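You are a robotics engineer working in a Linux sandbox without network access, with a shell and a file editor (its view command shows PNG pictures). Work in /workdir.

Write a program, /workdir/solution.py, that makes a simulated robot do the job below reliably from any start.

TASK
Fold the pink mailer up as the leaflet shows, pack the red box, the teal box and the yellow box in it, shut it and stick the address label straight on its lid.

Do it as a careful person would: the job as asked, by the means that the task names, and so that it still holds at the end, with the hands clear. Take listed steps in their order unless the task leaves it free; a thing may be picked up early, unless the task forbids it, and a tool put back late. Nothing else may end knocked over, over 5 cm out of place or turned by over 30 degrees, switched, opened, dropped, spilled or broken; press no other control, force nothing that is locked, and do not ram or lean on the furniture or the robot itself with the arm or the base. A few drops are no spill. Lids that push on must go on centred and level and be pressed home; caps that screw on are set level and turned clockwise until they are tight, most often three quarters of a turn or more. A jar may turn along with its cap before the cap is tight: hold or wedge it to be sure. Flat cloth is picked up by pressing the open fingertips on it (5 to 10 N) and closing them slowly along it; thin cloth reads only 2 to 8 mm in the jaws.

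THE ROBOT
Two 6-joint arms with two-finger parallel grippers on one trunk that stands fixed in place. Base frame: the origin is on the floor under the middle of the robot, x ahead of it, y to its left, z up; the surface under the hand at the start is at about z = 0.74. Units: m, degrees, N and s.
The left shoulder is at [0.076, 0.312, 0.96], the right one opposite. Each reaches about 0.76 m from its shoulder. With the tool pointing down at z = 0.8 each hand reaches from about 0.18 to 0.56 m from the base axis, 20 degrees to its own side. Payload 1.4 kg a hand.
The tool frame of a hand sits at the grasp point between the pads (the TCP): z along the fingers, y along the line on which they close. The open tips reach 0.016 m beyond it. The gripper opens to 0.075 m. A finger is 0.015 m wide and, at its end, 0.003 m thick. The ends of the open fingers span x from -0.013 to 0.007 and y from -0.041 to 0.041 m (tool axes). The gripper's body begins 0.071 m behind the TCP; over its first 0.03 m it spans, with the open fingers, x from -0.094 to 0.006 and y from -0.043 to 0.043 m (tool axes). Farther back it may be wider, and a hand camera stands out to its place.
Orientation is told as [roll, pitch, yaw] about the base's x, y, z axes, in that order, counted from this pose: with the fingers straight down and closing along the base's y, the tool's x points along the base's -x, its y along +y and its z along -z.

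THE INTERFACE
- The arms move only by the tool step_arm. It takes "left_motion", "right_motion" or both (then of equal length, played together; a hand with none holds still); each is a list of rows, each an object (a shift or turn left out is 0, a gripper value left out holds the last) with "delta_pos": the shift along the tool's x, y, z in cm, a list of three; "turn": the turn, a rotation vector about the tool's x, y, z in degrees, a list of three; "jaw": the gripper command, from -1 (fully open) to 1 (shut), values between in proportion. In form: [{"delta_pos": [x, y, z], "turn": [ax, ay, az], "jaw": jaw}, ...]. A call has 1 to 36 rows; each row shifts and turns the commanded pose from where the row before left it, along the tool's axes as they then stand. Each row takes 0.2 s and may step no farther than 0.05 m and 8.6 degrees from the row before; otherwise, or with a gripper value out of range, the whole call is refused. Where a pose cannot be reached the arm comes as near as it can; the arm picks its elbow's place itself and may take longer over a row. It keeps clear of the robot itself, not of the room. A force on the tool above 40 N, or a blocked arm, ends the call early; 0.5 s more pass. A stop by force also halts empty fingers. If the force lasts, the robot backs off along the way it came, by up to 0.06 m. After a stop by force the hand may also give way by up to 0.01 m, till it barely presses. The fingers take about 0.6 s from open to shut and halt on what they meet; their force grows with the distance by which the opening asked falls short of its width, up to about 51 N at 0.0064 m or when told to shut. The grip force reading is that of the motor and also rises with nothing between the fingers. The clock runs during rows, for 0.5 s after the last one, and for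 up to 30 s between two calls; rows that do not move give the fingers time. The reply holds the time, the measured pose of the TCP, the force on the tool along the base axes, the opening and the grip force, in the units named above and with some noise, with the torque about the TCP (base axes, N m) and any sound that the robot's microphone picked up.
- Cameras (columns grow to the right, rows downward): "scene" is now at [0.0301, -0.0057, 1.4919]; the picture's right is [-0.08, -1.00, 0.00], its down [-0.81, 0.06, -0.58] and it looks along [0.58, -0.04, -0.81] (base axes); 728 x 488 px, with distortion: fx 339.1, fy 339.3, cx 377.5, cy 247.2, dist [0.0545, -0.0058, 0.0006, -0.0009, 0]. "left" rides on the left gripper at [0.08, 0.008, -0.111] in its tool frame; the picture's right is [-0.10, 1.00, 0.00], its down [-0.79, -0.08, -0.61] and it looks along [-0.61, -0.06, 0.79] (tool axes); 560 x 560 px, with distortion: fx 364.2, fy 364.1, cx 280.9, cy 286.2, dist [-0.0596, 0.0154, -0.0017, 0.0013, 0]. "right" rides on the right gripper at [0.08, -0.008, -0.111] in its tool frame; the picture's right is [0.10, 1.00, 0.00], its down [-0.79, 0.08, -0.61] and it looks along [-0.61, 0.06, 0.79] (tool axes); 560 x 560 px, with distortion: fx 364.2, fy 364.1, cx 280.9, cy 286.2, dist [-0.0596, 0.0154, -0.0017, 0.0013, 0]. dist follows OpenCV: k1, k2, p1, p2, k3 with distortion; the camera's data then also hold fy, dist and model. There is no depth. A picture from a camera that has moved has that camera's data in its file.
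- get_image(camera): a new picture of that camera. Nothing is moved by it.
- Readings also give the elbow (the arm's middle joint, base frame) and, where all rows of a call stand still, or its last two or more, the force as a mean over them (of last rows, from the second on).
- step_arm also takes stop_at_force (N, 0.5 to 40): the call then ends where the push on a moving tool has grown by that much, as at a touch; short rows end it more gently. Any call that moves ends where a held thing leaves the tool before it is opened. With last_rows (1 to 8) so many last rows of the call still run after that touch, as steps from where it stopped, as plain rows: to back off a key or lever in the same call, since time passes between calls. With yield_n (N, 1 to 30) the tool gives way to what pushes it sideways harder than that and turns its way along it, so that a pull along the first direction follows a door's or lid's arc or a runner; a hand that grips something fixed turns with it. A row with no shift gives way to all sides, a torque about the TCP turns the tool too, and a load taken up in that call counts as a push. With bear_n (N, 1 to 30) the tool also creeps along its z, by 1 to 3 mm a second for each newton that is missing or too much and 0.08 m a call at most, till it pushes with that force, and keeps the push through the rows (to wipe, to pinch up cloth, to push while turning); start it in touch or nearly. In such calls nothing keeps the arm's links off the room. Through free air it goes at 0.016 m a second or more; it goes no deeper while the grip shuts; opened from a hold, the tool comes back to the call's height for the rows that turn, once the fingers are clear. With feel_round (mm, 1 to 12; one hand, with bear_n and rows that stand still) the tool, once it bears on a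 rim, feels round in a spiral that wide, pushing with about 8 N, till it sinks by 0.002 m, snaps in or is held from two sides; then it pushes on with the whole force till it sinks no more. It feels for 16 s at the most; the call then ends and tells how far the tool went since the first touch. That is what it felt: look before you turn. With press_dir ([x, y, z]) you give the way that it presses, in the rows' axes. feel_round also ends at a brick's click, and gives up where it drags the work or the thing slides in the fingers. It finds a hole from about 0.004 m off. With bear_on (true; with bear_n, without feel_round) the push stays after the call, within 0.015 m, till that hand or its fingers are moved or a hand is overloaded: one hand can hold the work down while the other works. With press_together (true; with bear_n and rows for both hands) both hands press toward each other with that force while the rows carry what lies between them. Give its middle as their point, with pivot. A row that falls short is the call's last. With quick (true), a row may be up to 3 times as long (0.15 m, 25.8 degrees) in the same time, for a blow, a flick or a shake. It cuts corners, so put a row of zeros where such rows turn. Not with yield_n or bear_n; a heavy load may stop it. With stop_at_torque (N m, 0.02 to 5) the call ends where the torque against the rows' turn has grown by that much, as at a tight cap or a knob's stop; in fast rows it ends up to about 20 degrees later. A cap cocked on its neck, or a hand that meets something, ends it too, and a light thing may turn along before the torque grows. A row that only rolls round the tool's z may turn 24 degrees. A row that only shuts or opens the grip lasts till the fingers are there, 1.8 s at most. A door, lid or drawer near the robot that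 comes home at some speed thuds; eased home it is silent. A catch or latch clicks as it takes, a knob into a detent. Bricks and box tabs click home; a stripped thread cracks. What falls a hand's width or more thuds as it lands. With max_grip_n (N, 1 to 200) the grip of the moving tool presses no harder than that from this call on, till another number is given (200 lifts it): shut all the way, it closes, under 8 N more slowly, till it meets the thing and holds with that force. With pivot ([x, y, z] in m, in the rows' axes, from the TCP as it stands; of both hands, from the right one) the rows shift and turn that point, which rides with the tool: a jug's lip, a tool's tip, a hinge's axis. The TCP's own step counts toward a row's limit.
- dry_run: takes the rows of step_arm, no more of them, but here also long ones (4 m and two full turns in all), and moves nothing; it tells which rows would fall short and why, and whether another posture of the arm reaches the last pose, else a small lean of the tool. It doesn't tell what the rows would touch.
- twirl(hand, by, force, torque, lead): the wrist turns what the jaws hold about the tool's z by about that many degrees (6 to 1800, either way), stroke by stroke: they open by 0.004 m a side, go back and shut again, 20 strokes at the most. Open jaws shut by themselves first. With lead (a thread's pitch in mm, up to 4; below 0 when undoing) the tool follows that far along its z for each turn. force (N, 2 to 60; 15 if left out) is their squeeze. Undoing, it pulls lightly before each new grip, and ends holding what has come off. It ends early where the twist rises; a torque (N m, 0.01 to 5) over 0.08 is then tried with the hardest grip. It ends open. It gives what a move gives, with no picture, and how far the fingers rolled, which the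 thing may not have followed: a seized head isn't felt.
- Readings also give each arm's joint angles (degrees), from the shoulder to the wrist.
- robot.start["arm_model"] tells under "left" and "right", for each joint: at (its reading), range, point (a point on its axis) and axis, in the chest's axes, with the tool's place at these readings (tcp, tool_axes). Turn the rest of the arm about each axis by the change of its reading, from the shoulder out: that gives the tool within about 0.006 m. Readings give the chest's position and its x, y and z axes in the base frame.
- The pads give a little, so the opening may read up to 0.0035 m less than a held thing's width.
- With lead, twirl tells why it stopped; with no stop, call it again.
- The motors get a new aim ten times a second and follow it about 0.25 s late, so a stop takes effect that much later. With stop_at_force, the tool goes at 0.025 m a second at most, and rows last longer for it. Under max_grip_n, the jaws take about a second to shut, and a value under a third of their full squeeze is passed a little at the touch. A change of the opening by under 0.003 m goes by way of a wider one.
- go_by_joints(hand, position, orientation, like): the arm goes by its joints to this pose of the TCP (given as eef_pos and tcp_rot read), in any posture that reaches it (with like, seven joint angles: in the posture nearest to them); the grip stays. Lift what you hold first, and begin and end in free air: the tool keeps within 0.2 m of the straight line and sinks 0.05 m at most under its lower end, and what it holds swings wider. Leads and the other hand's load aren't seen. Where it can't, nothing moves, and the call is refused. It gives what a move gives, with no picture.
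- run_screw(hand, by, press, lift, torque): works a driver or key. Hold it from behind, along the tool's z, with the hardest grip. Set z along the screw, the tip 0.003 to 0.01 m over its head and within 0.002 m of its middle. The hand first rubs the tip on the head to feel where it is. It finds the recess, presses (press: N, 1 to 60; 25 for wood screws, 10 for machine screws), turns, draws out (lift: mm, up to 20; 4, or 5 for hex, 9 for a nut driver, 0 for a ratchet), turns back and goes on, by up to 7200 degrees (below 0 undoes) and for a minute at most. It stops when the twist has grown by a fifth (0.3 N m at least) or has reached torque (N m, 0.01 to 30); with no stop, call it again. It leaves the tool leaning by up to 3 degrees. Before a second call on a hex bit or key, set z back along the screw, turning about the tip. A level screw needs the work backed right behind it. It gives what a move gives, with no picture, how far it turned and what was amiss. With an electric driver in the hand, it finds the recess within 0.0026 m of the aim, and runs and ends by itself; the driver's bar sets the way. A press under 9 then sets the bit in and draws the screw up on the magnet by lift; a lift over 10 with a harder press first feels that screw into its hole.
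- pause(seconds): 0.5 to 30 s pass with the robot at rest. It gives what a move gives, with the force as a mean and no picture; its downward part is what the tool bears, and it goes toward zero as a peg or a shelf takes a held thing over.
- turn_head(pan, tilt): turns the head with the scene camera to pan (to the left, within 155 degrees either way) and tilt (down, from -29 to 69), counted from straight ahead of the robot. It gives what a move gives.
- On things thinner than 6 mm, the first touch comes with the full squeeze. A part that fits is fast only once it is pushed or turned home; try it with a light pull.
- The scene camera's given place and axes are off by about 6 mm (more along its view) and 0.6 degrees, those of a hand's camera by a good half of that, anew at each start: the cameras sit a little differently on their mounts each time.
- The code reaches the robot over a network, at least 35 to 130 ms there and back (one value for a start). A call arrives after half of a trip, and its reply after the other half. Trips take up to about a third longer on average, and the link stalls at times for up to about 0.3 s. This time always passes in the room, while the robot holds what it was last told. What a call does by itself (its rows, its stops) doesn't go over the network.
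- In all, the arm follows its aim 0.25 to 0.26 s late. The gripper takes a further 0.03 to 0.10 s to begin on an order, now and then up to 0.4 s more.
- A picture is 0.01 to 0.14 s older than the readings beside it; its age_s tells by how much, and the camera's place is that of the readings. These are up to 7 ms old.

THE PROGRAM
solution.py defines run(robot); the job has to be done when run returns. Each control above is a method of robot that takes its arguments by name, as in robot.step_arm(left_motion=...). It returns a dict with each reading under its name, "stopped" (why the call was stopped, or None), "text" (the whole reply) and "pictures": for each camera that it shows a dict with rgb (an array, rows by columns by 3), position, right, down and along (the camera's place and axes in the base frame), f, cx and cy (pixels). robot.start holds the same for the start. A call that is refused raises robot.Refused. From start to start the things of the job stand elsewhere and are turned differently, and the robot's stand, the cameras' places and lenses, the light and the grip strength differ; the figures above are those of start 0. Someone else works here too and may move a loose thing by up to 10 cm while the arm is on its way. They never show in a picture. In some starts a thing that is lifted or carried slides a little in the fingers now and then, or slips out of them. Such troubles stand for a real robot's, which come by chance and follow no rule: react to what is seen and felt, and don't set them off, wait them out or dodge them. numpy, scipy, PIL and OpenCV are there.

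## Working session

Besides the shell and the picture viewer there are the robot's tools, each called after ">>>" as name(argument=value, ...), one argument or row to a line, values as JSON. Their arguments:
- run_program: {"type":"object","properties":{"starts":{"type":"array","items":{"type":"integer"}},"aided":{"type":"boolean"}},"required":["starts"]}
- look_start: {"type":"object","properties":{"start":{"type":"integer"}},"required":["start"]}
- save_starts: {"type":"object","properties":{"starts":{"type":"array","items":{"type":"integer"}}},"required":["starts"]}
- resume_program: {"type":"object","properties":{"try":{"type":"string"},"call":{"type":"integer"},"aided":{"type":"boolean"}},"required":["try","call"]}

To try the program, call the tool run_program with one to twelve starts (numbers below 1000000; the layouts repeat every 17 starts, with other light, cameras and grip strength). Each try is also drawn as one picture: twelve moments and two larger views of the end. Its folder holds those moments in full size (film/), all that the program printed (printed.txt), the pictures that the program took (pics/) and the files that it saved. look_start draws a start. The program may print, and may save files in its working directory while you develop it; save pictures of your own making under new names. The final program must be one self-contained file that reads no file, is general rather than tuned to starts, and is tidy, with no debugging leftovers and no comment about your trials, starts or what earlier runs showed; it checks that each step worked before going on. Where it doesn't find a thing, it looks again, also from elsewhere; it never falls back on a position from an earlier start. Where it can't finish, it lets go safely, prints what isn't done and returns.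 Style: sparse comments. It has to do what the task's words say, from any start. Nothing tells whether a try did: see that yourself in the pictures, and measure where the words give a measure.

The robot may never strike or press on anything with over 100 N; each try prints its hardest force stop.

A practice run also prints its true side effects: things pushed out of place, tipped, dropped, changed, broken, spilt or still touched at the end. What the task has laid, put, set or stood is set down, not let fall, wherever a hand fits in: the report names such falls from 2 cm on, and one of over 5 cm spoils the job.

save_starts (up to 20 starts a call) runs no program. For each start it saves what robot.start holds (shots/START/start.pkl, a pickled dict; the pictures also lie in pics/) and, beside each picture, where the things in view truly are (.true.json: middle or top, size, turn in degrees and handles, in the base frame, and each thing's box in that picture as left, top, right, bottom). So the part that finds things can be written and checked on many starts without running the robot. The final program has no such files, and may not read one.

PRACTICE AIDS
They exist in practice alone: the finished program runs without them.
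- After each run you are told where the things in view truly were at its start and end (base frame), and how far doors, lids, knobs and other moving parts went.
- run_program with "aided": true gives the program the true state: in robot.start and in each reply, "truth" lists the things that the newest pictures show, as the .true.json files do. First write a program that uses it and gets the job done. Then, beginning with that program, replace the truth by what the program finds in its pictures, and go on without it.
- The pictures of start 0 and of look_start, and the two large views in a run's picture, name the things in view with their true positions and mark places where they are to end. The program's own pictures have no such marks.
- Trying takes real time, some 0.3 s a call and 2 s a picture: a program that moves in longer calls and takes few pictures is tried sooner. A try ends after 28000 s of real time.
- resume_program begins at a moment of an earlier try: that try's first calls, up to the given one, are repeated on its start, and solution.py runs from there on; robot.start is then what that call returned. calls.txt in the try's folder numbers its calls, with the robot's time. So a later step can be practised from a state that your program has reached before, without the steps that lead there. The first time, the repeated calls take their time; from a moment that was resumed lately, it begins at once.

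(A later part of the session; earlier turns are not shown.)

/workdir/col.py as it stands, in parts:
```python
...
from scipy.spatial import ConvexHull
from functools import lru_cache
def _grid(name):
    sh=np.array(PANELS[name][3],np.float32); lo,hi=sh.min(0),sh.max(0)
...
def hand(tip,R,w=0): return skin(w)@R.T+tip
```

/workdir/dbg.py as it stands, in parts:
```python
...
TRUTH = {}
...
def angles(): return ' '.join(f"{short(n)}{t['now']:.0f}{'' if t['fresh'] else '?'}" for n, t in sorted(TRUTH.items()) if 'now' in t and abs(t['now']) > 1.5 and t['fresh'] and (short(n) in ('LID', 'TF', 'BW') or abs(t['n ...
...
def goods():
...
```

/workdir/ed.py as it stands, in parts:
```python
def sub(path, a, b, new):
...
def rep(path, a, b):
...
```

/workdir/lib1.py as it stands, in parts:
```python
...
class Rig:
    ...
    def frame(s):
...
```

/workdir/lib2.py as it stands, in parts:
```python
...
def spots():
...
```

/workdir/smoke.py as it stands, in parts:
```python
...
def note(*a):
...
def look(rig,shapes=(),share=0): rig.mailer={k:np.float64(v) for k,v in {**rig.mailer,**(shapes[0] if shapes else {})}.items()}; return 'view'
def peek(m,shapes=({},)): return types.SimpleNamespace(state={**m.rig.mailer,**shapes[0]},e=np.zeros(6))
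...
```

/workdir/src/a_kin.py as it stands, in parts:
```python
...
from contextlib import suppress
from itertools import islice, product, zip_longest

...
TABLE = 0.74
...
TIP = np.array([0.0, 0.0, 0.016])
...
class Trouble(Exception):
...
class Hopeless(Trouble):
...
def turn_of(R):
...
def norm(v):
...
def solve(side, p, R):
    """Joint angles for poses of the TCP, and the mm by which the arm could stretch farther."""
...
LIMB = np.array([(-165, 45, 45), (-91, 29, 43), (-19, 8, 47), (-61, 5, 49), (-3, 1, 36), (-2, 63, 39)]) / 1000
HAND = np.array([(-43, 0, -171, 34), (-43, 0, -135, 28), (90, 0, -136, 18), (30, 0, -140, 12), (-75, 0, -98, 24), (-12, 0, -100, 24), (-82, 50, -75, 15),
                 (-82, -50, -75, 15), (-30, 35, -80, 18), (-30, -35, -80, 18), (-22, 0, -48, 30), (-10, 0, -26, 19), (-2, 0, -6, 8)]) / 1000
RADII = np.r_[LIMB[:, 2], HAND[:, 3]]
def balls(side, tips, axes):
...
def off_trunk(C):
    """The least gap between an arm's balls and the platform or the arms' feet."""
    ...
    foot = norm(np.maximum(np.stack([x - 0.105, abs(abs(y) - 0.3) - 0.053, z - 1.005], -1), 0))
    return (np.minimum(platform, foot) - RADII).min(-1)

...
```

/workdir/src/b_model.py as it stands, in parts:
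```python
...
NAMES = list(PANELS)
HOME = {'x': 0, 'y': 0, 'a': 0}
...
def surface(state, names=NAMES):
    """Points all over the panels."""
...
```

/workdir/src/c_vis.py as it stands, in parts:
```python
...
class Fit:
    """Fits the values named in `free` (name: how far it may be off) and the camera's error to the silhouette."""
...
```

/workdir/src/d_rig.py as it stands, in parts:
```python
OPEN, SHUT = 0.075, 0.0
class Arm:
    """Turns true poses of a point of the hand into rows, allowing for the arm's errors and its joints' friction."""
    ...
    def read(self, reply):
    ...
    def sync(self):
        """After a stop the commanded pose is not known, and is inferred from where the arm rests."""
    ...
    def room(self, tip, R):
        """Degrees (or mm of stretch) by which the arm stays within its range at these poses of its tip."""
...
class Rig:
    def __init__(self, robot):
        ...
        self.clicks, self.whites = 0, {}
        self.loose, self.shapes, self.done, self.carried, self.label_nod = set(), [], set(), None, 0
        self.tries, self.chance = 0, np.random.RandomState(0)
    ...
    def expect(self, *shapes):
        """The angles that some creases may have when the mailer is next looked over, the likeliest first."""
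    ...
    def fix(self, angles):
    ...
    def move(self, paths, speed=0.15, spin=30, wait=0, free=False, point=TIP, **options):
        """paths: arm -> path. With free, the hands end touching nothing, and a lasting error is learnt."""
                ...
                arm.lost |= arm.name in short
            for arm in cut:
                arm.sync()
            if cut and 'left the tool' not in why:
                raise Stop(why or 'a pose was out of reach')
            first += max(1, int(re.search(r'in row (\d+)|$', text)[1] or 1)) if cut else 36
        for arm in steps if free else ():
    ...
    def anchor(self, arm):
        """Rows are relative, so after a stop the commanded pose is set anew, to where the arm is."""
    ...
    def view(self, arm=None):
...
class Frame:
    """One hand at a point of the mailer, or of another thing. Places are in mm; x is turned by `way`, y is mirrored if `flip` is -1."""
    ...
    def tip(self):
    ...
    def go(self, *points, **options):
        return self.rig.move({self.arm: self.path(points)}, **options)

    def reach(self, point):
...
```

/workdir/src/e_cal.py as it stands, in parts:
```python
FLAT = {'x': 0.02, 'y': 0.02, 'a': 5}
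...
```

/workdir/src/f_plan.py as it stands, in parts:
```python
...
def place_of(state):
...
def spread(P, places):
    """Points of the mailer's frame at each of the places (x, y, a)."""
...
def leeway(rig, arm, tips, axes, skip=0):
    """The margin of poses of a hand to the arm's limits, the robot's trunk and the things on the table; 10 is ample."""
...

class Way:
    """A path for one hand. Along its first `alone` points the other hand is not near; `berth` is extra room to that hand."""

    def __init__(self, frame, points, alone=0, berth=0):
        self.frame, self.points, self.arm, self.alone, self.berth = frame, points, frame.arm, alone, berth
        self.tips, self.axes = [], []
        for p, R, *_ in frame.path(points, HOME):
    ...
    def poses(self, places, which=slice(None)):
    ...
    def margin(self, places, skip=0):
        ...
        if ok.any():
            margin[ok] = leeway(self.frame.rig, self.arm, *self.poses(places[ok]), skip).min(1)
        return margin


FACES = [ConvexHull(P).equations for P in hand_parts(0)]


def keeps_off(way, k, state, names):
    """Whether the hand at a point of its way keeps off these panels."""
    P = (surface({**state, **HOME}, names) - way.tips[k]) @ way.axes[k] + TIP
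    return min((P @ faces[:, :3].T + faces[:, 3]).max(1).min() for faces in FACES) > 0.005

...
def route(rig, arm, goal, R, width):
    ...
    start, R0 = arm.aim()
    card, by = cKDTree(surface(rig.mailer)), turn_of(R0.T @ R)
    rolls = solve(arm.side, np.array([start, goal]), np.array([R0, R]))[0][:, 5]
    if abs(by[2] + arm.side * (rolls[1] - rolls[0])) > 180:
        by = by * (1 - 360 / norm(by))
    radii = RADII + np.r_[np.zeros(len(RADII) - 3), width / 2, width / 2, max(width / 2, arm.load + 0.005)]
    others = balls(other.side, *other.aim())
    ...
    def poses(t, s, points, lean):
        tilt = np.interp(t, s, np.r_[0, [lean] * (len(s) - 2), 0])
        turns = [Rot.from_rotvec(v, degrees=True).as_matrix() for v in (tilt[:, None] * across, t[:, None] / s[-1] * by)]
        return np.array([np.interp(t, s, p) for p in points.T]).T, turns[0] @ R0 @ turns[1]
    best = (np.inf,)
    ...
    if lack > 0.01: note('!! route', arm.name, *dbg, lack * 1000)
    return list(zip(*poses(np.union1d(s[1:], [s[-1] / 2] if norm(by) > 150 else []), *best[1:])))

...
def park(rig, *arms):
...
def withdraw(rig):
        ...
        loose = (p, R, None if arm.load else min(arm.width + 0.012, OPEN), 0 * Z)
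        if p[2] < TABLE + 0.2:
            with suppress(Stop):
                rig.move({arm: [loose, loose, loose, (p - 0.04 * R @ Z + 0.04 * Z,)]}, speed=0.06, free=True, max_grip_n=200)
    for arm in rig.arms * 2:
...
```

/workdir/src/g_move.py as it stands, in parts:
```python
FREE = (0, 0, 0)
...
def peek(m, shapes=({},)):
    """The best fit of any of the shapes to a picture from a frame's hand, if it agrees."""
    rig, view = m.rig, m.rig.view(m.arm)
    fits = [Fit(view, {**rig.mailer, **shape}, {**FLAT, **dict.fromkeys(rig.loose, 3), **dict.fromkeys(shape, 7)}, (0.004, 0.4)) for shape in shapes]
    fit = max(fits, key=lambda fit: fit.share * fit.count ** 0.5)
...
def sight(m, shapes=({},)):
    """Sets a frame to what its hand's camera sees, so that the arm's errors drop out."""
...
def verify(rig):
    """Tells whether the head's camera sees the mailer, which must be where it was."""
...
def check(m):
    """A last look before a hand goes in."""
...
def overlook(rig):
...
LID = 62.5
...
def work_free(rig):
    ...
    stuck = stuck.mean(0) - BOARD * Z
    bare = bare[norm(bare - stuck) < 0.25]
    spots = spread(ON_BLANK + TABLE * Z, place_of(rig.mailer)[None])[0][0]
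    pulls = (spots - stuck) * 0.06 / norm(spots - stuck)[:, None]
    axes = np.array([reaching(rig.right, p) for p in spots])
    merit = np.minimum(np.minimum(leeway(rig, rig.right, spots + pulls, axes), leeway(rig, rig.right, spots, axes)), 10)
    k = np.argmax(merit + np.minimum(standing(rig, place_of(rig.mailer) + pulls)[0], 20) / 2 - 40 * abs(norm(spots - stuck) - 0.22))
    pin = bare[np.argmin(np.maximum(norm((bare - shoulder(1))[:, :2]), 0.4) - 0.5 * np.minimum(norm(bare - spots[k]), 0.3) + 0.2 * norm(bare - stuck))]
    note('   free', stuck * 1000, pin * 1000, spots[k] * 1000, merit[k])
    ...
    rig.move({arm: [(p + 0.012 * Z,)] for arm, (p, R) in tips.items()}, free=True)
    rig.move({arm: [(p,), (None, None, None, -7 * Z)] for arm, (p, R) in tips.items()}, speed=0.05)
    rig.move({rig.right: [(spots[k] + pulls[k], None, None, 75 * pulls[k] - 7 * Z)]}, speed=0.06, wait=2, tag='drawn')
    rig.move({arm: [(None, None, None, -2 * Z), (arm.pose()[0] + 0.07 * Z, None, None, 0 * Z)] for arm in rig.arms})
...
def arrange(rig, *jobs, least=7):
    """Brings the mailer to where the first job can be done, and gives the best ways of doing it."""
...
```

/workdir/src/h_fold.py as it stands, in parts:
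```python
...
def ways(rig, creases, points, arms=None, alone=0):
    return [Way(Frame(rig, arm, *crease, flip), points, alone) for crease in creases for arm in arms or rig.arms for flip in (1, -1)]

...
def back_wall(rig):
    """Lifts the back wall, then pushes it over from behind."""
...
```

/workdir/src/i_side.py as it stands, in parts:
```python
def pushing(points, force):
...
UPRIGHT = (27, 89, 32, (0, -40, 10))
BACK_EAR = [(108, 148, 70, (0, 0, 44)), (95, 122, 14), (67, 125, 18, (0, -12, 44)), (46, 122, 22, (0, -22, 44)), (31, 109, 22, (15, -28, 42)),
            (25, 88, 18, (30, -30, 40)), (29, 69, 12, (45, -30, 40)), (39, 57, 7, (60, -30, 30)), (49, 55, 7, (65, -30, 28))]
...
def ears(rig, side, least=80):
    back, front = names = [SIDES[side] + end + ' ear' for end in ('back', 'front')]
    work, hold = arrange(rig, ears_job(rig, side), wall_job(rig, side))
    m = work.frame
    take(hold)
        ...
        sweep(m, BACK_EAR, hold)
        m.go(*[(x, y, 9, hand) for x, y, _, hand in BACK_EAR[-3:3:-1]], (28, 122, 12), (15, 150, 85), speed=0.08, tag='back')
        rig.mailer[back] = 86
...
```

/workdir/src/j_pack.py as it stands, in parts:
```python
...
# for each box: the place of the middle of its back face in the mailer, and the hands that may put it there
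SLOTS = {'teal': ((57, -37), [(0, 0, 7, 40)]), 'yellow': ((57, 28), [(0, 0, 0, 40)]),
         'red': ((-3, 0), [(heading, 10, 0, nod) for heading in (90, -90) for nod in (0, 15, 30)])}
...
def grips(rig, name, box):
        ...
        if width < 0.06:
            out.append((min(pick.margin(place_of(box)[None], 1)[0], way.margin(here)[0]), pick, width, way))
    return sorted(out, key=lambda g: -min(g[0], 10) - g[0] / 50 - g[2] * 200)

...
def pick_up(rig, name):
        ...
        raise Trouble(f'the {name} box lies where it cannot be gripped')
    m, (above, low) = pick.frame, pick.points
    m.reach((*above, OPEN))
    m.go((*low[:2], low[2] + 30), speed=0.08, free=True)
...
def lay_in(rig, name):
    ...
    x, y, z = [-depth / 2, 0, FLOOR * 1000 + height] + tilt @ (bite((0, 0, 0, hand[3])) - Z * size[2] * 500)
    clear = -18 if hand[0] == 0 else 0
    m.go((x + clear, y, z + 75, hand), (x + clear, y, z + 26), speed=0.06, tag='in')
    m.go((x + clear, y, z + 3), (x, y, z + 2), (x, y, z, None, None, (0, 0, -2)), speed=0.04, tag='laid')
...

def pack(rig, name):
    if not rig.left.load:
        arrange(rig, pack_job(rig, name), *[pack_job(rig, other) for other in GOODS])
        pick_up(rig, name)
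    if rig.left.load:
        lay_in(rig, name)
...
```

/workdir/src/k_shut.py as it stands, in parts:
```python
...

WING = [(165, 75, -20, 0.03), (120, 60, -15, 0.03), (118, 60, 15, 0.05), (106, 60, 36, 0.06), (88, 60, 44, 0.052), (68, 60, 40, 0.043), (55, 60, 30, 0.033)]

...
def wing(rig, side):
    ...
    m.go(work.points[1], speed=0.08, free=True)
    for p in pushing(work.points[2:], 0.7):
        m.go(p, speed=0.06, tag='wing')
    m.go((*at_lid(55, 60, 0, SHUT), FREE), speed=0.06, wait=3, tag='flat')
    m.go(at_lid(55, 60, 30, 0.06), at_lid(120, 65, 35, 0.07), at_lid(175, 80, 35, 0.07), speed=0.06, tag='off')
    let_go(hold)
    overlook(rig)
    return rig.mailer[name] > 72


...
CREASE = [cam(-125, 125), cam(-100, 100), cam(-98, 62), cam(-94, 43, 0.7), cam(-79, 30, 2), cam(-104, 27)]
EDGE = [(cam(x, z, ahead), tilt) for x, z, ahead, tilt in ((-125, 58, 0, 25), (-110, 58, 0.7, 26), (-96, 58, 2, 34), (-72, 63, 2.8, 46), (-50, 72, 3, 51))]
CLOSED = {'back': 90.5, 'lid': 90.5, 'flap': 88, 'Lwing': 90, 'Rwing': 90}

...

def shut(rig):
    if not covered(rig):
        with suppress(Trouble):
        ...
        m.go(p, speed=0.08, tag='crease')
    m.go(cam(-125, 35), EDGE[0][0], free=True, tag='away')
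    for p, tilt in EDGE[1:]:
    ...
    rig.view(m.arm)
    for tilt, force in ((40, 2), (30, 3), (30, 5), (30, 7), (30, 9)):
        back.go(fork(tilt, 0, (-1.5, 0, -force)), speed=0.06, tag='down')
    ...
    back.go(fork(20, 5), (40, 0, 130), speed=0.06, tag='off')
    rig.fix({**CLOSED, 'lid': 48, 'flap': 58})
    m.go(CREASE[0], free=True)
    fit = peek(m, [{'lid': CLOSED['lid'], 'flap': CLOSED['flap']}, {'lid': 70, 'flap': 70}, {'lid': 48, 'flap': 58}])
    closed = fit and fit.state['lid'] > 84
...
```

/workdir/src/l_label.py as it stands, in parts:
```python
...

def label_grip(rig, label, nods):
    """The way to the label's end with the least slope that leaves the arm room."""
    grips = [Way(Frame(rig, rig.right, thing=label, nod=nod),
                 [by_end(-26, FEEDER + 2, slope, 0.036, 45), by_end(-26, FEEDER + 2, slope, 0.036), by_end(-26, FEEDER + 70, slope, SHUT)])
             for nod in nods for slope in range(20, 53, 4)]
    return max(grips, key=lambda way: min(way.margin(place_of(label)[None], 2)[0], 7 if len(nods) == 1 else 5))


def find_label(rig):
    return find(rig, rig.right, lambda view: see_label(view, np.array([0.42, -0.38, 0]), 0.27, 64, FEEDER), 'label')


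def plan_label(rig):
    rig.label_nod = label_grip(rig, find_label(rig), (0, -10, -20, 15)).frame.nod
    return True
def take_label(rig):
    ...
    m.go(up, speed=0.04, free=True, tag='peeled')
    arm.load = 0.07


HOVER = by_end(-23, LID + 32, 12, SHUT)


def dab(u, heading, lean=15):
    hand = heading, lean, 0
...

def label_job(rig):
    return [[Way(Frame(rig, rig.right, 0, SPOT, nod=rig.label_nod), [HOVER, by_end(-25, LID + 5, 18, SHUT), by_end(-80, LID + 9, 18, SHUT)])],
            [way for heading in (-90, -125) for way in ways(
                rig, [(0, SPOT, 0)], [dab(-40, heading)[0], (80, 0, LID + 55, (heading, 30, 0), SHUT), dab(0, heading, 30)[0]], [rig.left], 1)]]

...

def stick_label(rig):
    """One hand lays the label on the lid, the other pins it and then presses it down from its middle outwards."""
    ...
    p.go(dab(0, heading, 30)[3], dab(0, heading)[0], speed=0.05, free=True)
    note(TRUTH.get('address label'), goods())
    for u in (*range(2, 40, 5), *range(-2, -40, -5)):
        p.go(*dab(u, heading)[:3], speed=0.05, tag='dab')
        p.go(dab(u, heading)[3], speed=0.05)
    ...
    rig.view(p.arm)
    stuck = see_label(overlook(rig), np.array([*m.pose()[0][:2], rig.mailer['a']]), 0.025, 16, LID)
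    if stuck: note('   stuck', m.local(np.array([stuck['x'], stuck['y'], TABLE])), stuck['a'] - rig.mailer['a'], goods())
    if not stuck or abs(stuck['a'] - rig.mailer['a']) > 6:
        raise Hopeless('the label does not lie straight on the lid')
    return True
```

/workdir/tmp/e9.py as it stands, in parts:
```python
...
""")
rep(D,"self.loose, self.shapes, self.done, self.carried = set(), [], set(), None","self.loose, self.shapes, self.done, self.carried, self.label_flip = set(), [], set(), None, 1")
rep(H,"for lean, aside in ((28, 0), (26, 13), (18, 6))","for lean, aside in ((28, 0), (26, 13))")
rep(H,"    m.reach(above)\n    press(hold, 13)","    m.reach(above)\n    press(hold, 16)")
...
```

```bash
cd /workdir && cat > tmp/u2.py <<'E'
exec(open('/workdir/tmp/t6.py').read())
np.set_printoptions(precision=0)
import pickle
st=pickle.load(open('runs/098_start46/state.pkl','rb')); name,d,arms=pickle.loads(st[sorted(st)[-8]]); print(name)
class R_: pass
rig=R_(); rig.__dict__.update(d); a=Arm.__new__(Arm); a.__dict__.update(arms[1]); rig.right=a
print(a.error[:9]*[1,1,1,1,1,1,1e3,1e3,1e3])
label=dict(x=.3112,y=-.4653,a=-28.7)
for nod in (-45,-35,-28,-20,-10,0,15):
    row=[]
    for slope in (20,28,36,44,52,60):
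        w=Way(Frame(rig, a, thing=label, nod=nod),[by_end(-26, FEEDER + 2, slope, 0.036, 45), by_end(-26, FEEDER + 2, slope, 0.036), by_end(-26, FEEDER + 70, slope, SHUT)])
        T,A=w.poses(place_of(label)[None]); T,A=T[0],A[0]
        row.append(f"{a.room(T,A)}{off_trunk(balls(-1,T,A))*1000}")
        if nod in(-20,-35) and slope==44: print(solve(-1,T-A@TIP,A)[0])
    print(nod,*row)
E
python3 tmp/u2.py; cat > tmp/u1.py <<'E'
exec(open('/workdir/tmp/t6.py').read())
ims=[]
for run,ns in (('098_start46',(121,122,123)),):
    for n in ns:
        v=ld(run,n); im=v.rgb[:,:,::-1].copy(); print(run,n,v.cam)
        ims.append(im[100:460,368:728] if v.cam=='scene' else cv2.resize(im,(360,360)))
sheet(ims,3,1.3)
E
python3 tmp/u1.py
```

```text
fold the left wing
[ 0. -0.  1.  0.  1. -1.  8. -2. -3.]
-45 [15. 12. 12.][-12.  -8.  40.] [20. 17. 17.][-8.  2. 40.] [24. 22. 22.][ 3. 16. 40.] [29. 28. 28.][ 6. 32. 41.] [34. 32. 32.][11. 37. 45.] [38. 37. 35.][18. 39. 49.]
[[-76.  14. 145.  23.  35.  26.]
 [-70.  24. 143.   7.  35.  36.]
 [-70.   9. 139.  26.  35.  36.]]
-35 [14. 14. 14.][-24. -12.  29.] [20. 20. 20.][-13.   5.  29.] [26. 26. 26.][-10.  19.  32.] [31. 32. 32.][-5. 26. 37.] [35. 36. 37.][ 2. 29. 43.] [39. 40. 43.][15. 31. 50.]
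-28 [15. 14. 14.][-24. -10.  22.] [17. 17. 20.][-18.   8.  24.] [19. 20. 25.][-15.  14.  29.] [23. 24. 30.][-11.  21.  36.] [28. 29. 35.][ 2. 24. 44.] [34. 34. 40.][16. 27. 50.]
[[-73.  -5. 160.   5.  44.  45.]
 [-67.  10. 158. -14.  47.  53.]
 [-67.  -9. 152.  11.  47.  53.]]
-20 [4. 6. 6.][-23. -21.  17.] [ 7.  8. 11.][-18.  -7.  21.] [11. 12. 17.][-17.   3.  28.] [16. 17. 23.][-9. 17. 37.] [22. 22. 29.][ 6. 20. 43.] [29. 28. 36.][21. 25. 48.]
-10 [ -8. -19.  -3.][-24. -28. -17.] [-5. -1.  3.][-18. -14.  -2.] [ 1.  3. 10.][-18.   1.  22.] [ 8.  8. 17.][-4. 16. 32.] [16. 15. 24.][ 9. 21. 40.] [23. 22. 31.][19. 26. 49.]
0 [-174.  -54.  -10.][-49. -41. -47.] [-14. -11.  -3.][-49. -30. -30.] [-6. -4.  5.][-37. -22.  -5.] [ 2.  2. 12.][-15.  -7.  26.] [11.  9. 20.][ 6.  8. 41.] [19. 17. 28.][21. 12. 54.]
15 [-180. -180.  -16.][-49. -49. -49.] [-50. -61.  -7.][-49. -49. -49.] [-10. -10.   1.][-49. -36. -16.] [-1. -3.  9.][-29. -21.  16.] [ 8.  6. 17.][ 7. -5. 49.] [17. 14. 25.][35.  4. 66.]
098_start46 121 scene
098_start46 122 right
098_start46 123 scene
```

View /workdir/tmp/a.png

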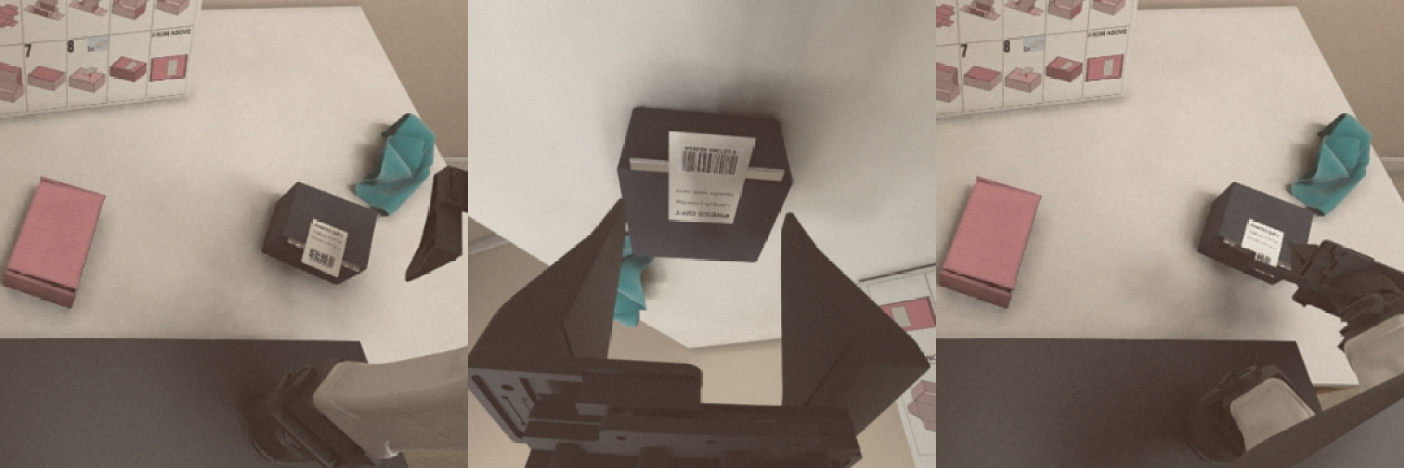

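```bash
cd /workdir && sed -n 60,174p src/c_vis.py; cat > tmp/u3.py <<'E'
exec(open('/workdir/tmp/t6.py').read())
np.set_printoptions(precision=1)
for f in sorted(glob.glob('runs/09[58]*/log.txt')):
    for b in open(f).read().split('\n-- '):
        if not b.startswith('shut the lid'): continue
        m=re.findall(r'peek (\d+) r .* LID(-?\d+) F-?\d+ (\d+) ([\d.]+)',b)
        if not m: continue
        n=int(m[-1][0]); v=ld(f.split('/')[1],n); T=tstate(v); out=[]
        for lid,flap in ((90.5,88),(86,93),(82,100),(76,104),(68,106),(50,45)):
            fit=Fit(v,{**v.state,'lid':lid,'flap':flap},{**FLAT,'lid':3,'flap':7 if lid<60 else 1},(0.004,0.4))
            out.append(f"{fit.state['lid']:.0f}:{fit.count}/{fit.share:.2f}")
        print(f[5:16],n,f"true {T['lid']:.0f} {T['flap']:.0f}",m[-1][1:],*out)
E
python3 tmp/u3.py
```

```text
                cv2.fillConvexPoly(self.hidden, cv2.convexHull(np.clip(self.project(P), -4000, 4000).astype(np.int32)), 255)
        self.hidden = cv2.dilate(self.hidden, np.ones((7, 7), np.uint8))


def silhouette(view, state, e=None):
    """Rim points of the mailer that should stand out against the room: index, pixel, outward normal."""
    P, along = rim(state)
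    uv = view.project(P, e)
    n = (view.project(P + along * 0.001, e) - uv)[:, ::-1] * [1, -1]
    n /= norm(n)[:, None] + 1e-9
    mask = view.fill(outlines(state), e)
    ahead, behind = (np.max([view.sample(mask, uv + n * s * k) for k in (2.5, 5)], 0) > 127 for s in (1, -1))
    n[ahead] *= -1
    i = np.flatnonzero((ahead != behind) & view.open_at(uv) & ((P - view.p) @ view.R[:, 2] > 0.03))
    return i, uv[i], n[i]


def find_edges(view, uv, n, reach):
    """How far along n the picture goes from pink to something bright that is not pink."""
    t = np.arange(-reach - 3, reach + 4.0)
    line = uv[:, None] + n[:, None] * t[:, None]
    red, light, seen = view.sample(view.red, line), view.sample(view.log[..., 0], line), view.open_at(line)
    slope = red[:, 2:-4] - red[:, 4:-2]
    gain = light[:, 6:] - light[:, :-6]
    least = np.where(light[:, 6:] > np.log(250), 0.06, 0.11)
    ok = (red[:, :-6] - red[:, 6:] > least) & (gain > -0.3) & (gain < 0.9) & seen[:, 6:] & seen[:, :-6]
    score = np.where(ok, slope, 0) * np.exp(-0.8 * (t[3:-3] / reach) ** 2)
    r, k = np.arange(len(uv)), score.argmax(1)
    a, b, c = (slope[r, np.clip(k + d, 0, 2 * reach)] for d in (-1, 0, 1))
    return k - reach + np.clip((a - c) / (2 * np.minimum(a - 2 * b + c, -1e-6)), -0.5, 0.5), score[r, k] > 0.006


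class Fit:
    """Fits the values named in `free` (name: how far it may be off) and the camera's error to the silhouette."""

    def __init__(self, view, state, free, camera, reaches=(24, 16, 10, 6, 4)):
        self.start, self.keys = dict(state), list(free)
        self.scale = np.array(list(free.values()) + [camera[0]] * 3 + [camera[1]] * 3)
        self.state, self.e, self.count, self.share = dict(state), np.zeros(6), 0, 0.0
        x = np.zeros(len(self.scale))
        for reach in reaches:
            i, uv, n = silhouette(view, *self.unpack(x))
            if len(i) < 15:
                return
            d, ok = find_edges(view, uv, n, reach)
            if ok.sum() < 15:
                return
            i, n, goal = i[ok], n[ok], (uv + n * d[:, None])[ok]

            def miss(x):
                state, e = self.unpack(x)
                return ((view.project(rim(state)[0][i], e) - goal) * n).sum(1)
            r = miss(x)
            J = np.array([miss(x + 0.01 * u) - r for u in np.eye(len(x))]).T / 0.01
            step = np.zeros(len(x))
            for part in (0.5, 0.3, 0.2, 0.2):
                soft = max(part * reach, 1.5)
                w = (1 + ((r + J @ step) / soft) ** 2) ** -2 / (1.5 + 0.4 * soft) ** 2
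                info = J.T @ (J * w[:, None])
                step = -np.linalg.solve(info + np.eye(len(x)), J.T @ (w * r) + x)
            x = x + step
        self.state, self.e = self.unpack(x)
        self.info = info / np.outer(self.scale, self.scale)
        self.spread = dict(zip(self.keys, np.sqrt(np.diag(np.linalg.inv(info + np.eye(len(x))))) * self.scale))
        self.edges = i, goal, n, miss(x)
        self.count = (abs(self.edges[3]) < 2).sum()
        self.share = self.count / len(ok)

    def unpack(self, x):
        x = x * self.scale
        return {**self.start, **{k: self.start.get(k, 0) + d for k, d in zip(self.keys, x)}}, x[-6:]


CELL = 0.004
GRID = np.stack(np.meshgrid(np.arange(0.0, 0.9, CELL), np.arange(-0.8, 0.7, CELL), [TABLE], indexing='ij'), -1)[:, :, 0]


def table_colour(view):
    uv = view.project(GRID[70:140, 70:290])
    colours = view.sample(view.log, uv)[view.open_at(uv)]
    bright = colours[colours[:, 1] > np.percentile(colours[:, 1], 90) - 0.25]
    red = bright[:, 0] - bright[:, 1]
    return np.median(bright[red < np.percentile(red, 15) + 0.06], 0)


def pinkness(view):
    """1 where the picture shows the mailer's pink, -1 where it does not, 0 where the robot is in the way."""
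    r, g, b = np.moveaxis(view.log - table_colour(view), -1, 0)
    pink = (r - g > 0.13) & (r - g < 0.45) & (r > -0.75) & (b - g > -0.12) & (b - g < 0.45 * (r - g) + 0.03)
    return (np.where(pink, 1, -1) * (view.hidden == 0)).astype(np.float32)


def locate(view, state, angles, radius):
    """Slides the mailer's silhouette over the pink of a scene picture, to within `radius` of its last place."""
    uv = view.project(GRID)
    votes = np.maximum(view.sample(pinkness(view), uv), -0.7) * view.open_at(uv)
    pad = int(radius / CELL)
    votes = cv2.copyMakeBorder(votes, pad, pad, pad, pad, cv2.BORDER_CONSTANT, value=0)
    best = (-np.inf, state)
    for a in angles:
        shape = (view.sample(view.fill(outlines({**state, 'a': a})), uv) / 255).astype(np.float32)
        _, score, _, (j, i) = cv2.minMaxLoc(cv2.matchTemplate(votes, shape, cv2.TM_CCORR))
        if score > best[0]:
            best = (score, {**state, 'x': state['x'] + (i - pad) * CELL, 'y': state['y'] + (j - pad) * CELL, 'a': wrap(a)})
    return best[1]


def unfold(view, state, free):
    """Tries the creases that may be far off one by one, for the silhouette that covers the pink best."""
    votes, start = pinkness(view), state
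    for name in 2 * [name for name in NAMES if name in free and (free[name] >= 6 or 'ear' in name)]:
        offs = np.linspace(-4, 4, 17)
        tries = [{**state, name: start[name] + max(free[name], 14 * ('ear' in name)) * k} for k in offs]
        state = tries[np.argmax([votes[view.fill(outlines(s)) > 0].sum() for s in tries] - 3 * offs ** 2)]
    return state
095_start18 119 true 93 87 ('90', '194', '0.82') 90:194/0.82 84:221/0.84 84:225/0.84 83:216/0.82 70:119/0.54 49:106/0.57
095_start21 127 true 92 87 ('91', '189', '0.82') 91:189/0.82 85:190/0.82 83:208/0.82 83:205/0.80 70:189/0.67 50:103/0.56
095_start22 121 true 94 86 ('91', '176', '0.78') 91:176/0.78 86:176/0.78 84:215/0.85 83:214/0.84 70:142/0.68 53:111/0.58
095_start30 119 true 93 87 ('90', '177', '0.76') 91:177/0.76 84:201/0.79 84:204/0.79 83:196/0.75 69:134/0.56 51:106/0.56
098_start25 129 true 92 88 ('90', '173', '0.75') 90:173/0.75 85:177/0.74 83:204/0.77 83:195/0.75 71:209/0.69 50:104/0.56
098_start28 123 true 1 88 ('90', '57', '0.19') 90:57/0.19 86:60/0.19 82:58/0.19 75:14/0.05 68:0/0.00 49:44/0.22
098_start31 114 true 82 100 ('90', '182', '0.77') 90:181/0.77 86:183/0.77 83:212/0.81 83:212/0.80 69:180/0.58 52:107/0.55
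098_start33 123 true 53 46 ('54', '155', '0.78') 91:132/0.54 83:139/0.52 77:150/0.58 70:185/0.59 70:186/0.60 54:155/0.78
098_start33 130 true 54 51 ('54', '158', '0.81') 90:113/0.48 84:122/0.47 78:118/0.47 77:120/0.47 73:112/0.43 54:154/0.81
098_start33 141 true 91 89 ('91', '195', '0.84') 90:195/0.84 86:196/0.84 83:226/0.86 83:222/0.83 70:145/0.60 50:113/0.62
098_start36 124 true 92 87 ('90', '209', '0.9') 90:209/0.90 86:209/0.90 83:235/0.90 83:235/0.89 70:233/0.76 50:105/0.57
098_start37 143 true 91 88 ('70', '223', '0.75') 90:171/0.75 86:176/0.76 83:191/0.75 82:191/0.75 70:225/0.75 50:103/0.54
098_start37 150 true 91 88 ('90', '154', '0.65') 90:154/0.65 82:170/0.65 82:182/0.67 81:169/0.66 68:138/0.60 50:102/0.53
098_start37 157 true 91 88 ('90', '170', '0.71') 90:170/0.71 86:167/0.69 82:191/0.72 82:192/0.71 69:139/0.63 50:102/0.55
098_start41 134 true 92 88 ('90', '163', '0.71') 90:163/0.71 86:163/0.71 83:188/0.73 83:192/0.73 70:193/0.67 50:109/0.58
098_start46 119 true 82 101 ('91', '189', '0.8') 91:189/0.80 83:214/0.78 83:214/0.78 83:211/0.77 70:210/0.67 51:99/0.53
098_start47 125 true 54 29 ('60', '156', '0.82') 90:64/0.26 86:68/0.26 80:72/0.27 73:78/0.29 61:166/0.83 54:165/0.80
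098_start47 132 true 55 28 ('61', '150', '0.82') 90:35/0.15 86:42/0.16 82:43/0.18 78:57/0.22 61:153/0.81 54:148/0.73
098_start47 139 true 55 28 ('56', '150', '0.78') 90:108/0.47 84:127/0.49 80:110/0.44 75:107/0.42 61:152/0.83 55:158/0.82
098_start47 146 true 55 27 ('60', '155', '0.84') 90:107/0.46 85:115/0.45 79:117/0.45 73:115/0.43 61:160/0.82 55:152/0.78
```

```bash
cd /workdir && cat ed.py && sed -n 1,16p src/a_kin.py && cat > tmp/e1.py <<'E'
from ed import *
# A: limbs against the standing lid
rep(F,'''class Way:
    """A path for one hand. Along its first `alone` points the other hand is not near; `berth` is extra room to that hand."""

    def __init__(self, frame, points, alone=0, berth=0):
        self.frame, self.points, self.arm, self.alone, self.berth = frame, points, frame.arm, alone, berth
''','''@lru_cache(8)
def lid_points(*angles):
    return cKDTree(surface({**dict(zip(NAMES[1:], angles)), **HOME}, ['lid', 'flap', 'Lwing', 'Rwing']))


class Way:
    """A path for one hand. Along its first `alone` points the other hand is not near; `berth` is extra room to that hand.
    If `shy`, the wrist and forearm must keep off the lid as it now stands."""

    def __init__(self, frame, points, alone=0, berth=0, shy=True):
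        self.frame, self.points, self.arm, self.alone, self.berth = frame, points, frame.arm, alone, berth
        self.shy = shy and not frame.thing and frame.rig.mailer['back'] > 50
''')
rep(F,'''            margin[ok] = leeway(self.frame.rig, self.arm, *self.poses(places[ok]), skip).min(1)
        return margin
''','''            margin[ok] = leeway(self.frame.rig, self.arm, *self.poses(places[ok]), skip).min(1)
        ok = margin > 0
        if self.shy and ok.any():
            margin[ok] = np.minimum(margin[ok], 700 * self.off_lid(places[ok]))
        return margin

    def off_lid(self, places):
        limb = balls(self.arm.side, *self.poses(places))[..., :len(LIMB), :] - (places * [1, 1, 0])[:, None, None]
        lid = lid_points(*map(self.frame.rig.mailer.get, NAMES[1:]))
        return (lid.query(limb @ self.poses(places, 0)[1] @ self.axes[0].T, distance_upper_bound=0.08)[0] - LIMB[:, 2]).min((1, 2))
''')
rep(F,"limb @ self.poses(places, 0)[1] @ self.axes[0].T","limb @ spread(self.tips, places)[1][:, None]")
rep(H,"Way(Frame(rig, arm, *crease, flip), points, alone)","Way(Frame(rig, arm, *crease, flip), points, alone, shy=False)")
rep(L,"by_end(-80, LID + 9, 18, SHUT)])]","by_end(-80, LID + 9, 18, SHUT)], shy=False)]")
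rep(A,"from itertools import","from functools import lru_cache\nfrom itertools import")
# B
rep(A,"    return (np.minimum(platform, foot) - RADII).min(-1)","    return (np.minimum(platform - 0.012 * (RADII == HAND[2, 3]), foot) - RADII).min(-1)")
rep(A,"(90, 0, -136, 18)","(90, 0, -136, 18.5)")
# C
rep(D,'''            for arm in cut:
                arm.sync()
''','''            for arm in cut:
                arm.sync()
                if not why:
                    self.anchor(arm)
''')
rep(F,'''        if p[2] < TABLE + 0.2:
            with suppress(Stop):
                rig.move({arm: [loose, loose, loose, (p - 0.04 * R @ Z + 0.04 * Z,)]}, speed=0.06, free=True, max_grip_n=200)''',
'''        clear = np.maximum(p - 0.04 * R @ Z + 0.04 * Z, [min(p[0], 0.33), -1, 0])
        if p[2] < TABLE + 0.2:
            with suppress(Stop):
                rig.move({arm: [loose, loose, loose, (clear,)]}, speed=0.06, free=True, max_grip_n=200)''')
# D
rep(F,'''    card, by = cKDTree(surface(rig.mailer)), turn_of(R0.T @ R)
''','''    card, tilting = cKDTree(surface(rig.mailer)), Rot.align_vectors([R @ Z], [R0 @ Z])[0]
    twist = turn_of((tilting.as_matrix() @ R0).T @ R)[2]
''')
rep(F,'''    if abs(by[2] + arm.side * (rolls[1] - rolls[0])) > 180:
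        by = by * (1 - 360 / norm(by))
''','''    twist -= 360 * round((twist + arm.side * (rolls[1] - rolls[0])) / 360)
''')
rep(F,'''        turns = [Rot.from_rotvec(v, degrees=True).as_matrix() for v in (tilt[:, None] * across, t[:, None] / s[-1] * by)]
        return np.array([np.interp(t, s, p) for p in points.T]).T, turns[0] @ R0 @ turns[1]''',
'''        part = t[:, None] / s[-1]
        turns = [Rot.from_rotvec(v, degrees=True).as_matrix() for v in (tilt[:, None] * across, part * tilting.as_rotvec(degrees=True), part * twist * Z)]
        return np.array([np.interp(t, s, p) for p in points.T]).T, turns[0] @ turns[1] @ R0 @ turns[2]''')
rep(F,"np.union1d(s[1:], [s[-1] / 2] if norm(by) > 150 else [])","np.union1d(s, np.linspace(0, s[-1], 2 + int(abs(twist) / 70)))[1:]")
# E
rep(G,"    bare = bare[norm(bare - stuck) < 0.25]\n","    bare = bare[norm(bare - stuck) < 0.28]\n")
rep(G,"leeway(rig, rig.right, spots + pulls, axes)","leeway(rig, rig.right, spots + 1.8 * pulls, axes)")
rep(G,"- 0.5 * np.minimum(norm(bare - spots[k]), 0.3) + 0.2 * norm(bare - stuck))]","- 0.5 * np.minimum(norm(bare - spots[k]), 0.25) + abs(norm(bare - stuck) - 0.21))]")
rep(G,"rig.move({arm: [(p,), (None, None, None, -7 * Z)] for arm, (p, R) in tips.items()}, speed=0.05)\n    rig.move({rig.right: [(spots[k] + pulls[k], None, None, 75 * pulls[k] - 7 * Z)]}",
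      "rig.move({arm: [(p,), (None, None, None, (arm.side - 7) * Z)] for arm, (p, R) in tips.items()}, speed=0.03)\n    rig.move({rig.right: [(spots[k] + pulls[k], None, None, 75 * pulls[k] - 8 * Z)]}")
# F
rep(H,'''    overlook(rig)
    return rig.mailer[name] > 9
''','''    overlook(rig)
    rig.mailer[name] = max(rig.mailer[name], fit.state[name] - 2 if fit else 0)
    return rig.mailer[name] > 9
''')
# G
rep(I,"BACK_EAR = [(108, 148, 70, (0, 0, 44)), (95, 122, 14), (67, 125, 18","BACK_EAR = [(122, 145, 62, (0, 0, 44)), (116, 113, 14), (92, 114, 14), (67, 125, 18")
rep(I,"for x, y, _, hand in BACK_EAR[-3:3:-1]]","for x, y, _, hand in BACK_EAR[-3:-5:-1]]")
rep(I,'''    work, hold = arrange(rig, ears_job(rig, side), wall_job(rig, side))
''','''    if rig.mailer['back'] < 55 and not back_wall(rig):
        return
    work, hold = arrange(rig, ears_job(rig, side), wall_job(rig, side))
''')
# H
rep(J,"SLOTS = {'teal': ((57, -37), [(0, 0, 7, 40)]), 'yellow': ((57, 28), [(0, 0, 0, 40)]),","SLOTS = {'teal': ((57, -39), [(0, 0, 7, 40)]), 'yellow': ((57, 29), [(0, 0, 0, 40)]),")
rep(J,'''            out.append((min(pick.margin(place_of(box)[None], 1)[0], way.margin(here)[0]), pick, width, way))
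    return sorted(out, key=lambda g: -min(g[0], 10) - g[0] / 50 - g[2] * 200)''','''            out.append((min(pick.margin(place_of(box)[None], 1)[0], max(way.margin(here)[0], 4 + hand[3] / 30)), pick, width, way))
    return sorted(out, key=lambda g: -min(g[0], 10) - g[0] / 50 - g[2] * 200 * (-1 if rig.tries > 2 else 1))''')
rep(J,"    return sorted(out, key=lambda g: -min(g[0], 10) - g[0] / 50 - g[2] * 200 * (-1 if rig.tries > 2 else 1))","    return sorted(out, key=lambda g: -min(g[0], 10) - g[0] / 50 - g[2] * 200)")
rep(J,'''    m, (above, low) = pick.frame, pick.points
''','''    arrange(rig, [[way]], least=3)
    m, (above, low) = pick.frame, pick.points
''')
sub(J,"    clear = -18 if hand[0] == 0 else 0\n","    arm.load = 0\n\n\ndef packed",'''    clear, past = (-18, 6) if hand[0] == 0 else (-2 - min(rig.tries, 3), 11)
    m.go((x + clear, y, z + 75, hand), (x + clear, y, z + 26), speed=0.06, tag='in')
    m.go((x + clear, y, z + 3), speed=0.04, tag='low')
    if m.tip()[2] > z + 14:
        m.go((x + clear, y, z + 75), speed=0.06)
        raise Trouble(f'the {name} box does not go down into the mailer')
    m.go((x + past, y, z + 2), (x + past, y, z, None, None, (0, 0, -2)), speed=0.04, tag='laid')
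    if m.tip()[2] > z + 5:
        m.go((x + past, y, z), wait=5, max_grip_n=3, tag='ease')
    x = m.tip()[0]
    m.go((x, y, z), (x, y, z, None, width + 0.005, FREE), wait=3, max_grip_n=200, tag='open')
    m.go((x, y, 35), (x - 4 + clear, y, 100), speed=0.08, free=True, tag='out')
''')
rep(J,'''def pack(rig, name):
    if not rig.left.load:
''','''def pack(rig, name):
    if not rig.left.load:
        if rig.tries and packed(rig, name):
            return True
''')
# I
rep(K,"WING = [(165, 75, -20, 0.03), (120, 60, -15, 0.03), (118, 60, 15, 0.05)","WING = [(165, 75, -30, 0.03), (120, 60, -26, 0.03), (118, 60, 15, 0.05)")
rep(K,'''    m.go(at_lid(55, 60, 30, 0.06)''','''    doubled = m.arm.width > 0.003
    m.go(at_lid(55, 60, 30, 0.06)''')
rep(K,"    return rig.mailer[name] > 72\n","    return doubled and rig.mailer[name] > 65\n")
rep(K,"    for p in pushing(work.points[2:], 0.7):","    for p in pushing(work.points[2:], 0.7 + 0.4 * (rig.tries % 3)):")
# J
rep(K,"((-125, 58, 0, 25), (-110, 58, 0.7, 26), (-96, 58, 2, 34), (-72, 63, 2.8, 46), (-50, 72, 3, 51))","((-128, 42, 0, 25), (-110, 42, 0.7, 27), (-98, 50, 2, 35), (-72, 63, 2.8, 46), (-50, 72, 3, 51))")
rep(K,"    m.go(cam(-125, 35), EDGE[0][0]","    m.go(cam(-128, 30), EDGE[0][0]")
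sub(K,"    fit = peek(m, [{'lid': CLOSED","    overlook(rig)\n    return closed",'''    view = rig.view(m.arm)
    down, up = (Fit(view, {**rig.mailer, **shape}, {**FLAT, **dict.fromkeys(shape, 5)}, (0.004, 0.4)).share for shape in (TUCKED, AJAR))
    note('   closed', down, up, angles())
    closed = down > max(up, 0.55)
    if closed:
        rig.fix(TUCKED)
        park(rig, back.arm)
        press_home(m)
    else:
        rig.expect(AJAR, TUCKED)
''')
rep(K,"CLOSED = {'back': 90.5, 'lid': 90.5, 'flap': 88, 'Lwing': 90, 'Rwing': 90}","TUCKED, AJAR = {'lid': 90.5, 'flap': 88}, {'lid': 52, 'flap': 48}")
rep(K,"    rig.fix({**CLOSED, 'lid': 48, 'flap': 58})","    rig.fix({'back': 90.5, 'Lwing': 90, 'Rwing': 90, **AJAR})")
rep(K,'''def shut(rig):
''','''def press_home(m):
    """Presses on the front of the lid, and feels whether it is level with the walls."""
    sight(m)
    m.go(cam(-60, 105), cam(-36, 90), free=True)
    for x, force in ((-36, 0), (-36, 3), (-36, 7), (-44, 12), (-30, 16), (-44, 16)):
        if force < 10 or m.tip()[2] > LID + 10:
            m.go((x, 0, LID + 4, None, None, (0, 0, -force)), speed=0.025, tag='tuck')
    level = m.tip()[2] < LID + 10
    m.go(cam(-36, LID + 8), cam(-70, 110), speed=0.08, free=True)
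    if not level:
        raise Hopeless('the lid does not go right down')


def shut(rig):
''')
rep(K,"    rig.view(m.arm)\n    for tilt","    for tilt")
rep(K,"    rig.view(m.arm)\n    rig.move","    rig.move")
# K
sub(L,"def label_grip(","def find_label",'''def label_grip(rig, label, nods):
    """The way to the label's end with the least slope and slant that leaves the arm room."""
    def merit(way):
        tips, axes = way.poses(place_of(label)[None])
        return min(way.arm.room(tips, axes).min() - 2, off_trunk(balls(way.arm.side, tips, axes)).min() * 500, 7 if len(nods) == 1 else 5)
    grips = [Way(Frame(rig, rig.right, thing=label, nod=nod),
                 [by_end(-26, FEEDER + 2, slope, 0.036, 30), by_end(-26, FEEDER + 2, slope, 0.036), by_end(-26, FEEDER + 70, slope, SHUT)])
             for nod in nods for slope in range(20, 53, 4)]
    return max(grips, key=merit)


''')
rep(L,"(0, -10, -20, 15)","(0, -10, -20, 15, -28)")
sub(L,"def dab(","def label_job",'''def over(u, heading, lean=15):
    return u, 0, LID + 7, (heading, lean, 0), SHUT, FREE


def dab(p, u, heading, lean=15, stay=False):
    """Lands a fingertip gently on the label and presses."""
    p.go(over(u, heading, lean), speed=0.05)
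    with suppress(Stop):
        p.go(*[(u, 0, LID + z, None, None, (0, 0, -force)) for z, force in ((0, 0), (-1, 1.5), (-1, 3.2), (-1, 5), (-1, 5))], speed=0.018, tag='dab')
    if not stay:
        p.go(over(u, heading, lean), speed=0.05, free=p.arm.lost)


''')
rep(L,"[dab(-40, heading)[0], (80, 0, LID + 55, (heading, 30, 0), SHUT), dab(0, heading, 30)[0]]","[over(-40, heading), (80, 0, LID + 55, (heading, 30, 0), SHUT), over(0, heading, 30)]")
sub(L,"def stick_label(","    note(TRUTH.get('address label'), goods())\n    rig.view(p.arm)",'''def lay_label(rig, m, p, beside):
    """One hand lays the label on the lid, and lets go when the other has pinned it."""
    heading = beside[3][0]
    if not m.arm.load:
        take_label(rig)
        look(rig)
    m.reach(by_end(-23, LID + 55, 12, SHUT))
    verify(rig)
    lay = line_up(rig, m)
    p.reach(beside)
    sight(p)
    lay.go(HOVER, by_end(-23, LID + 18, 14, SHUT), by_end(-24, LID + 6, 18, SHUT), speed=0.04, tag='lay')
    note(goods())
    p.go((20, 0, LID + 25), over(20, heading, 30), free=True)
    for u in (20, 10, 0):
        dab(p, u, heading, 30, stay=not u)
    m.arm.load, rig.labelled = 0, True
    lay.go(by_end(-24, LID + 10, 18, 0.01), by_end(-24, LID + 10, 18, 0.01), by_end(-70, LID + 10, 18, 0.01), speed=0.03, tag='out')
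    lay.go(by_end(-130, LID + 50, 25, 0.01))
    p.go(over(0, heading, 30), speed=0.05, free=True)


def stick_label(rig):
    """Lays the label on the lid and presses it down from its middle outwards."""
    work, press = arrange(rig, label_job(rig), least=-3 if rig.right.load else 1)
    m, p, beside = work.frame, press.frame, press.points[1]
    if rig.labelled:
        p.reach(beside)
        check(p)
        p.go((20, 0, LID + 25), free=True)
    else:
        lay_label(rig, m, p, beside)
    note(goods())
    for u in (*range(2, 40, 5), *range(-2, -40, -5)):
        dab(p, u, beside[3][0])
    p.go((0, 0, LID + 30), beside, free=True)
''')
rep(L,"    note(TRUTH.get('address label'), goods())\n    rig.view(p.arm)\n","")
rep(D,"self.loose, self.shapes, self.done, self.carried, self.label_nod = set(), [], set(), None, 0","self.loose, self.shapes, self.done, self.carried = set(), [], set(), None\n        self.label_nod, self.labelled = 0, False")
E
cp -r src old/src_098b; python3 tmp/e1.py && ./mk && tail -5 src/l_label.py && grep -n "def sub" -A8 ed.py
```

```text
def sub(path, a, b, new):
    s=open(path).read(); i=s.index(a); j=s.index(b, i) if b else len(s); open(path,'w').write(s[:i]+new+s[j:])
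def rep(path, a, b):
    s=open(path).read(); assert s.count(a)==1, (path, a, s.count(a)); open(path,'w').write(s.replace(a,b))
A,B,C,D,E,F,G,H,I,J,K,L,M=sorted(__import__('glob').glob('/workdir/src/*.py'))
import re
from collections import Counter
from contextlib import suppress
from itertools import islice, product, zip_longest

import cv2
import numpy as np
from scipy.optimize import least_squares
from scipy.sparse import coo_matrix
from scipy.sparse.csgraph import dijkstra
from scipy.spatial import ConvexHull, cKDTree
from scipy.spatial.transform import Rotation as Rot

TABLE = 0.74
X, Y, Z = np.eye(3)
DOWN = np.diag([-1.0, 1.0, -1.0])
undefined STATE in restore
unused ['ConvexHull', 'Counter', 'LABEL', 'pack', 'sys']
twice {'Rig'}
14:23:42
    stuck = see_label(overlook(rig), np.array([*m.pose()[0][:2], rig.mailer['a']]), 0.025, 16, LID)
    if stuck: note('   stuck', m.local(np.array([stuck['x'], stuck['y'], TABLE])), stuck['a'] - rig.mailer['a'], goods())
    if not stuck or abs(stuck['a'] - rig.mailer['a']) > 6:
        raise Hopeless('the label does not lie straight on the lid')
    return True
1:def sub(path, a, b, new):
2-    s=open(path).read(); i=s.index(a); j=s.index(b, i) if b else len(s); open(path,'w').write(s[:i]+new+s[j:])
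3-def rep(path, a, b):
4-    s=open(path).read(); assert s.count(a)==1, (path, a, s.count(a)); open(path,'w').write(s.replace(a,b))
5-A,B,C,D,E,F,G,H,I,J,K,L,M=sorted(__import__('glob').glob('/workdir/src/*.py'))
```

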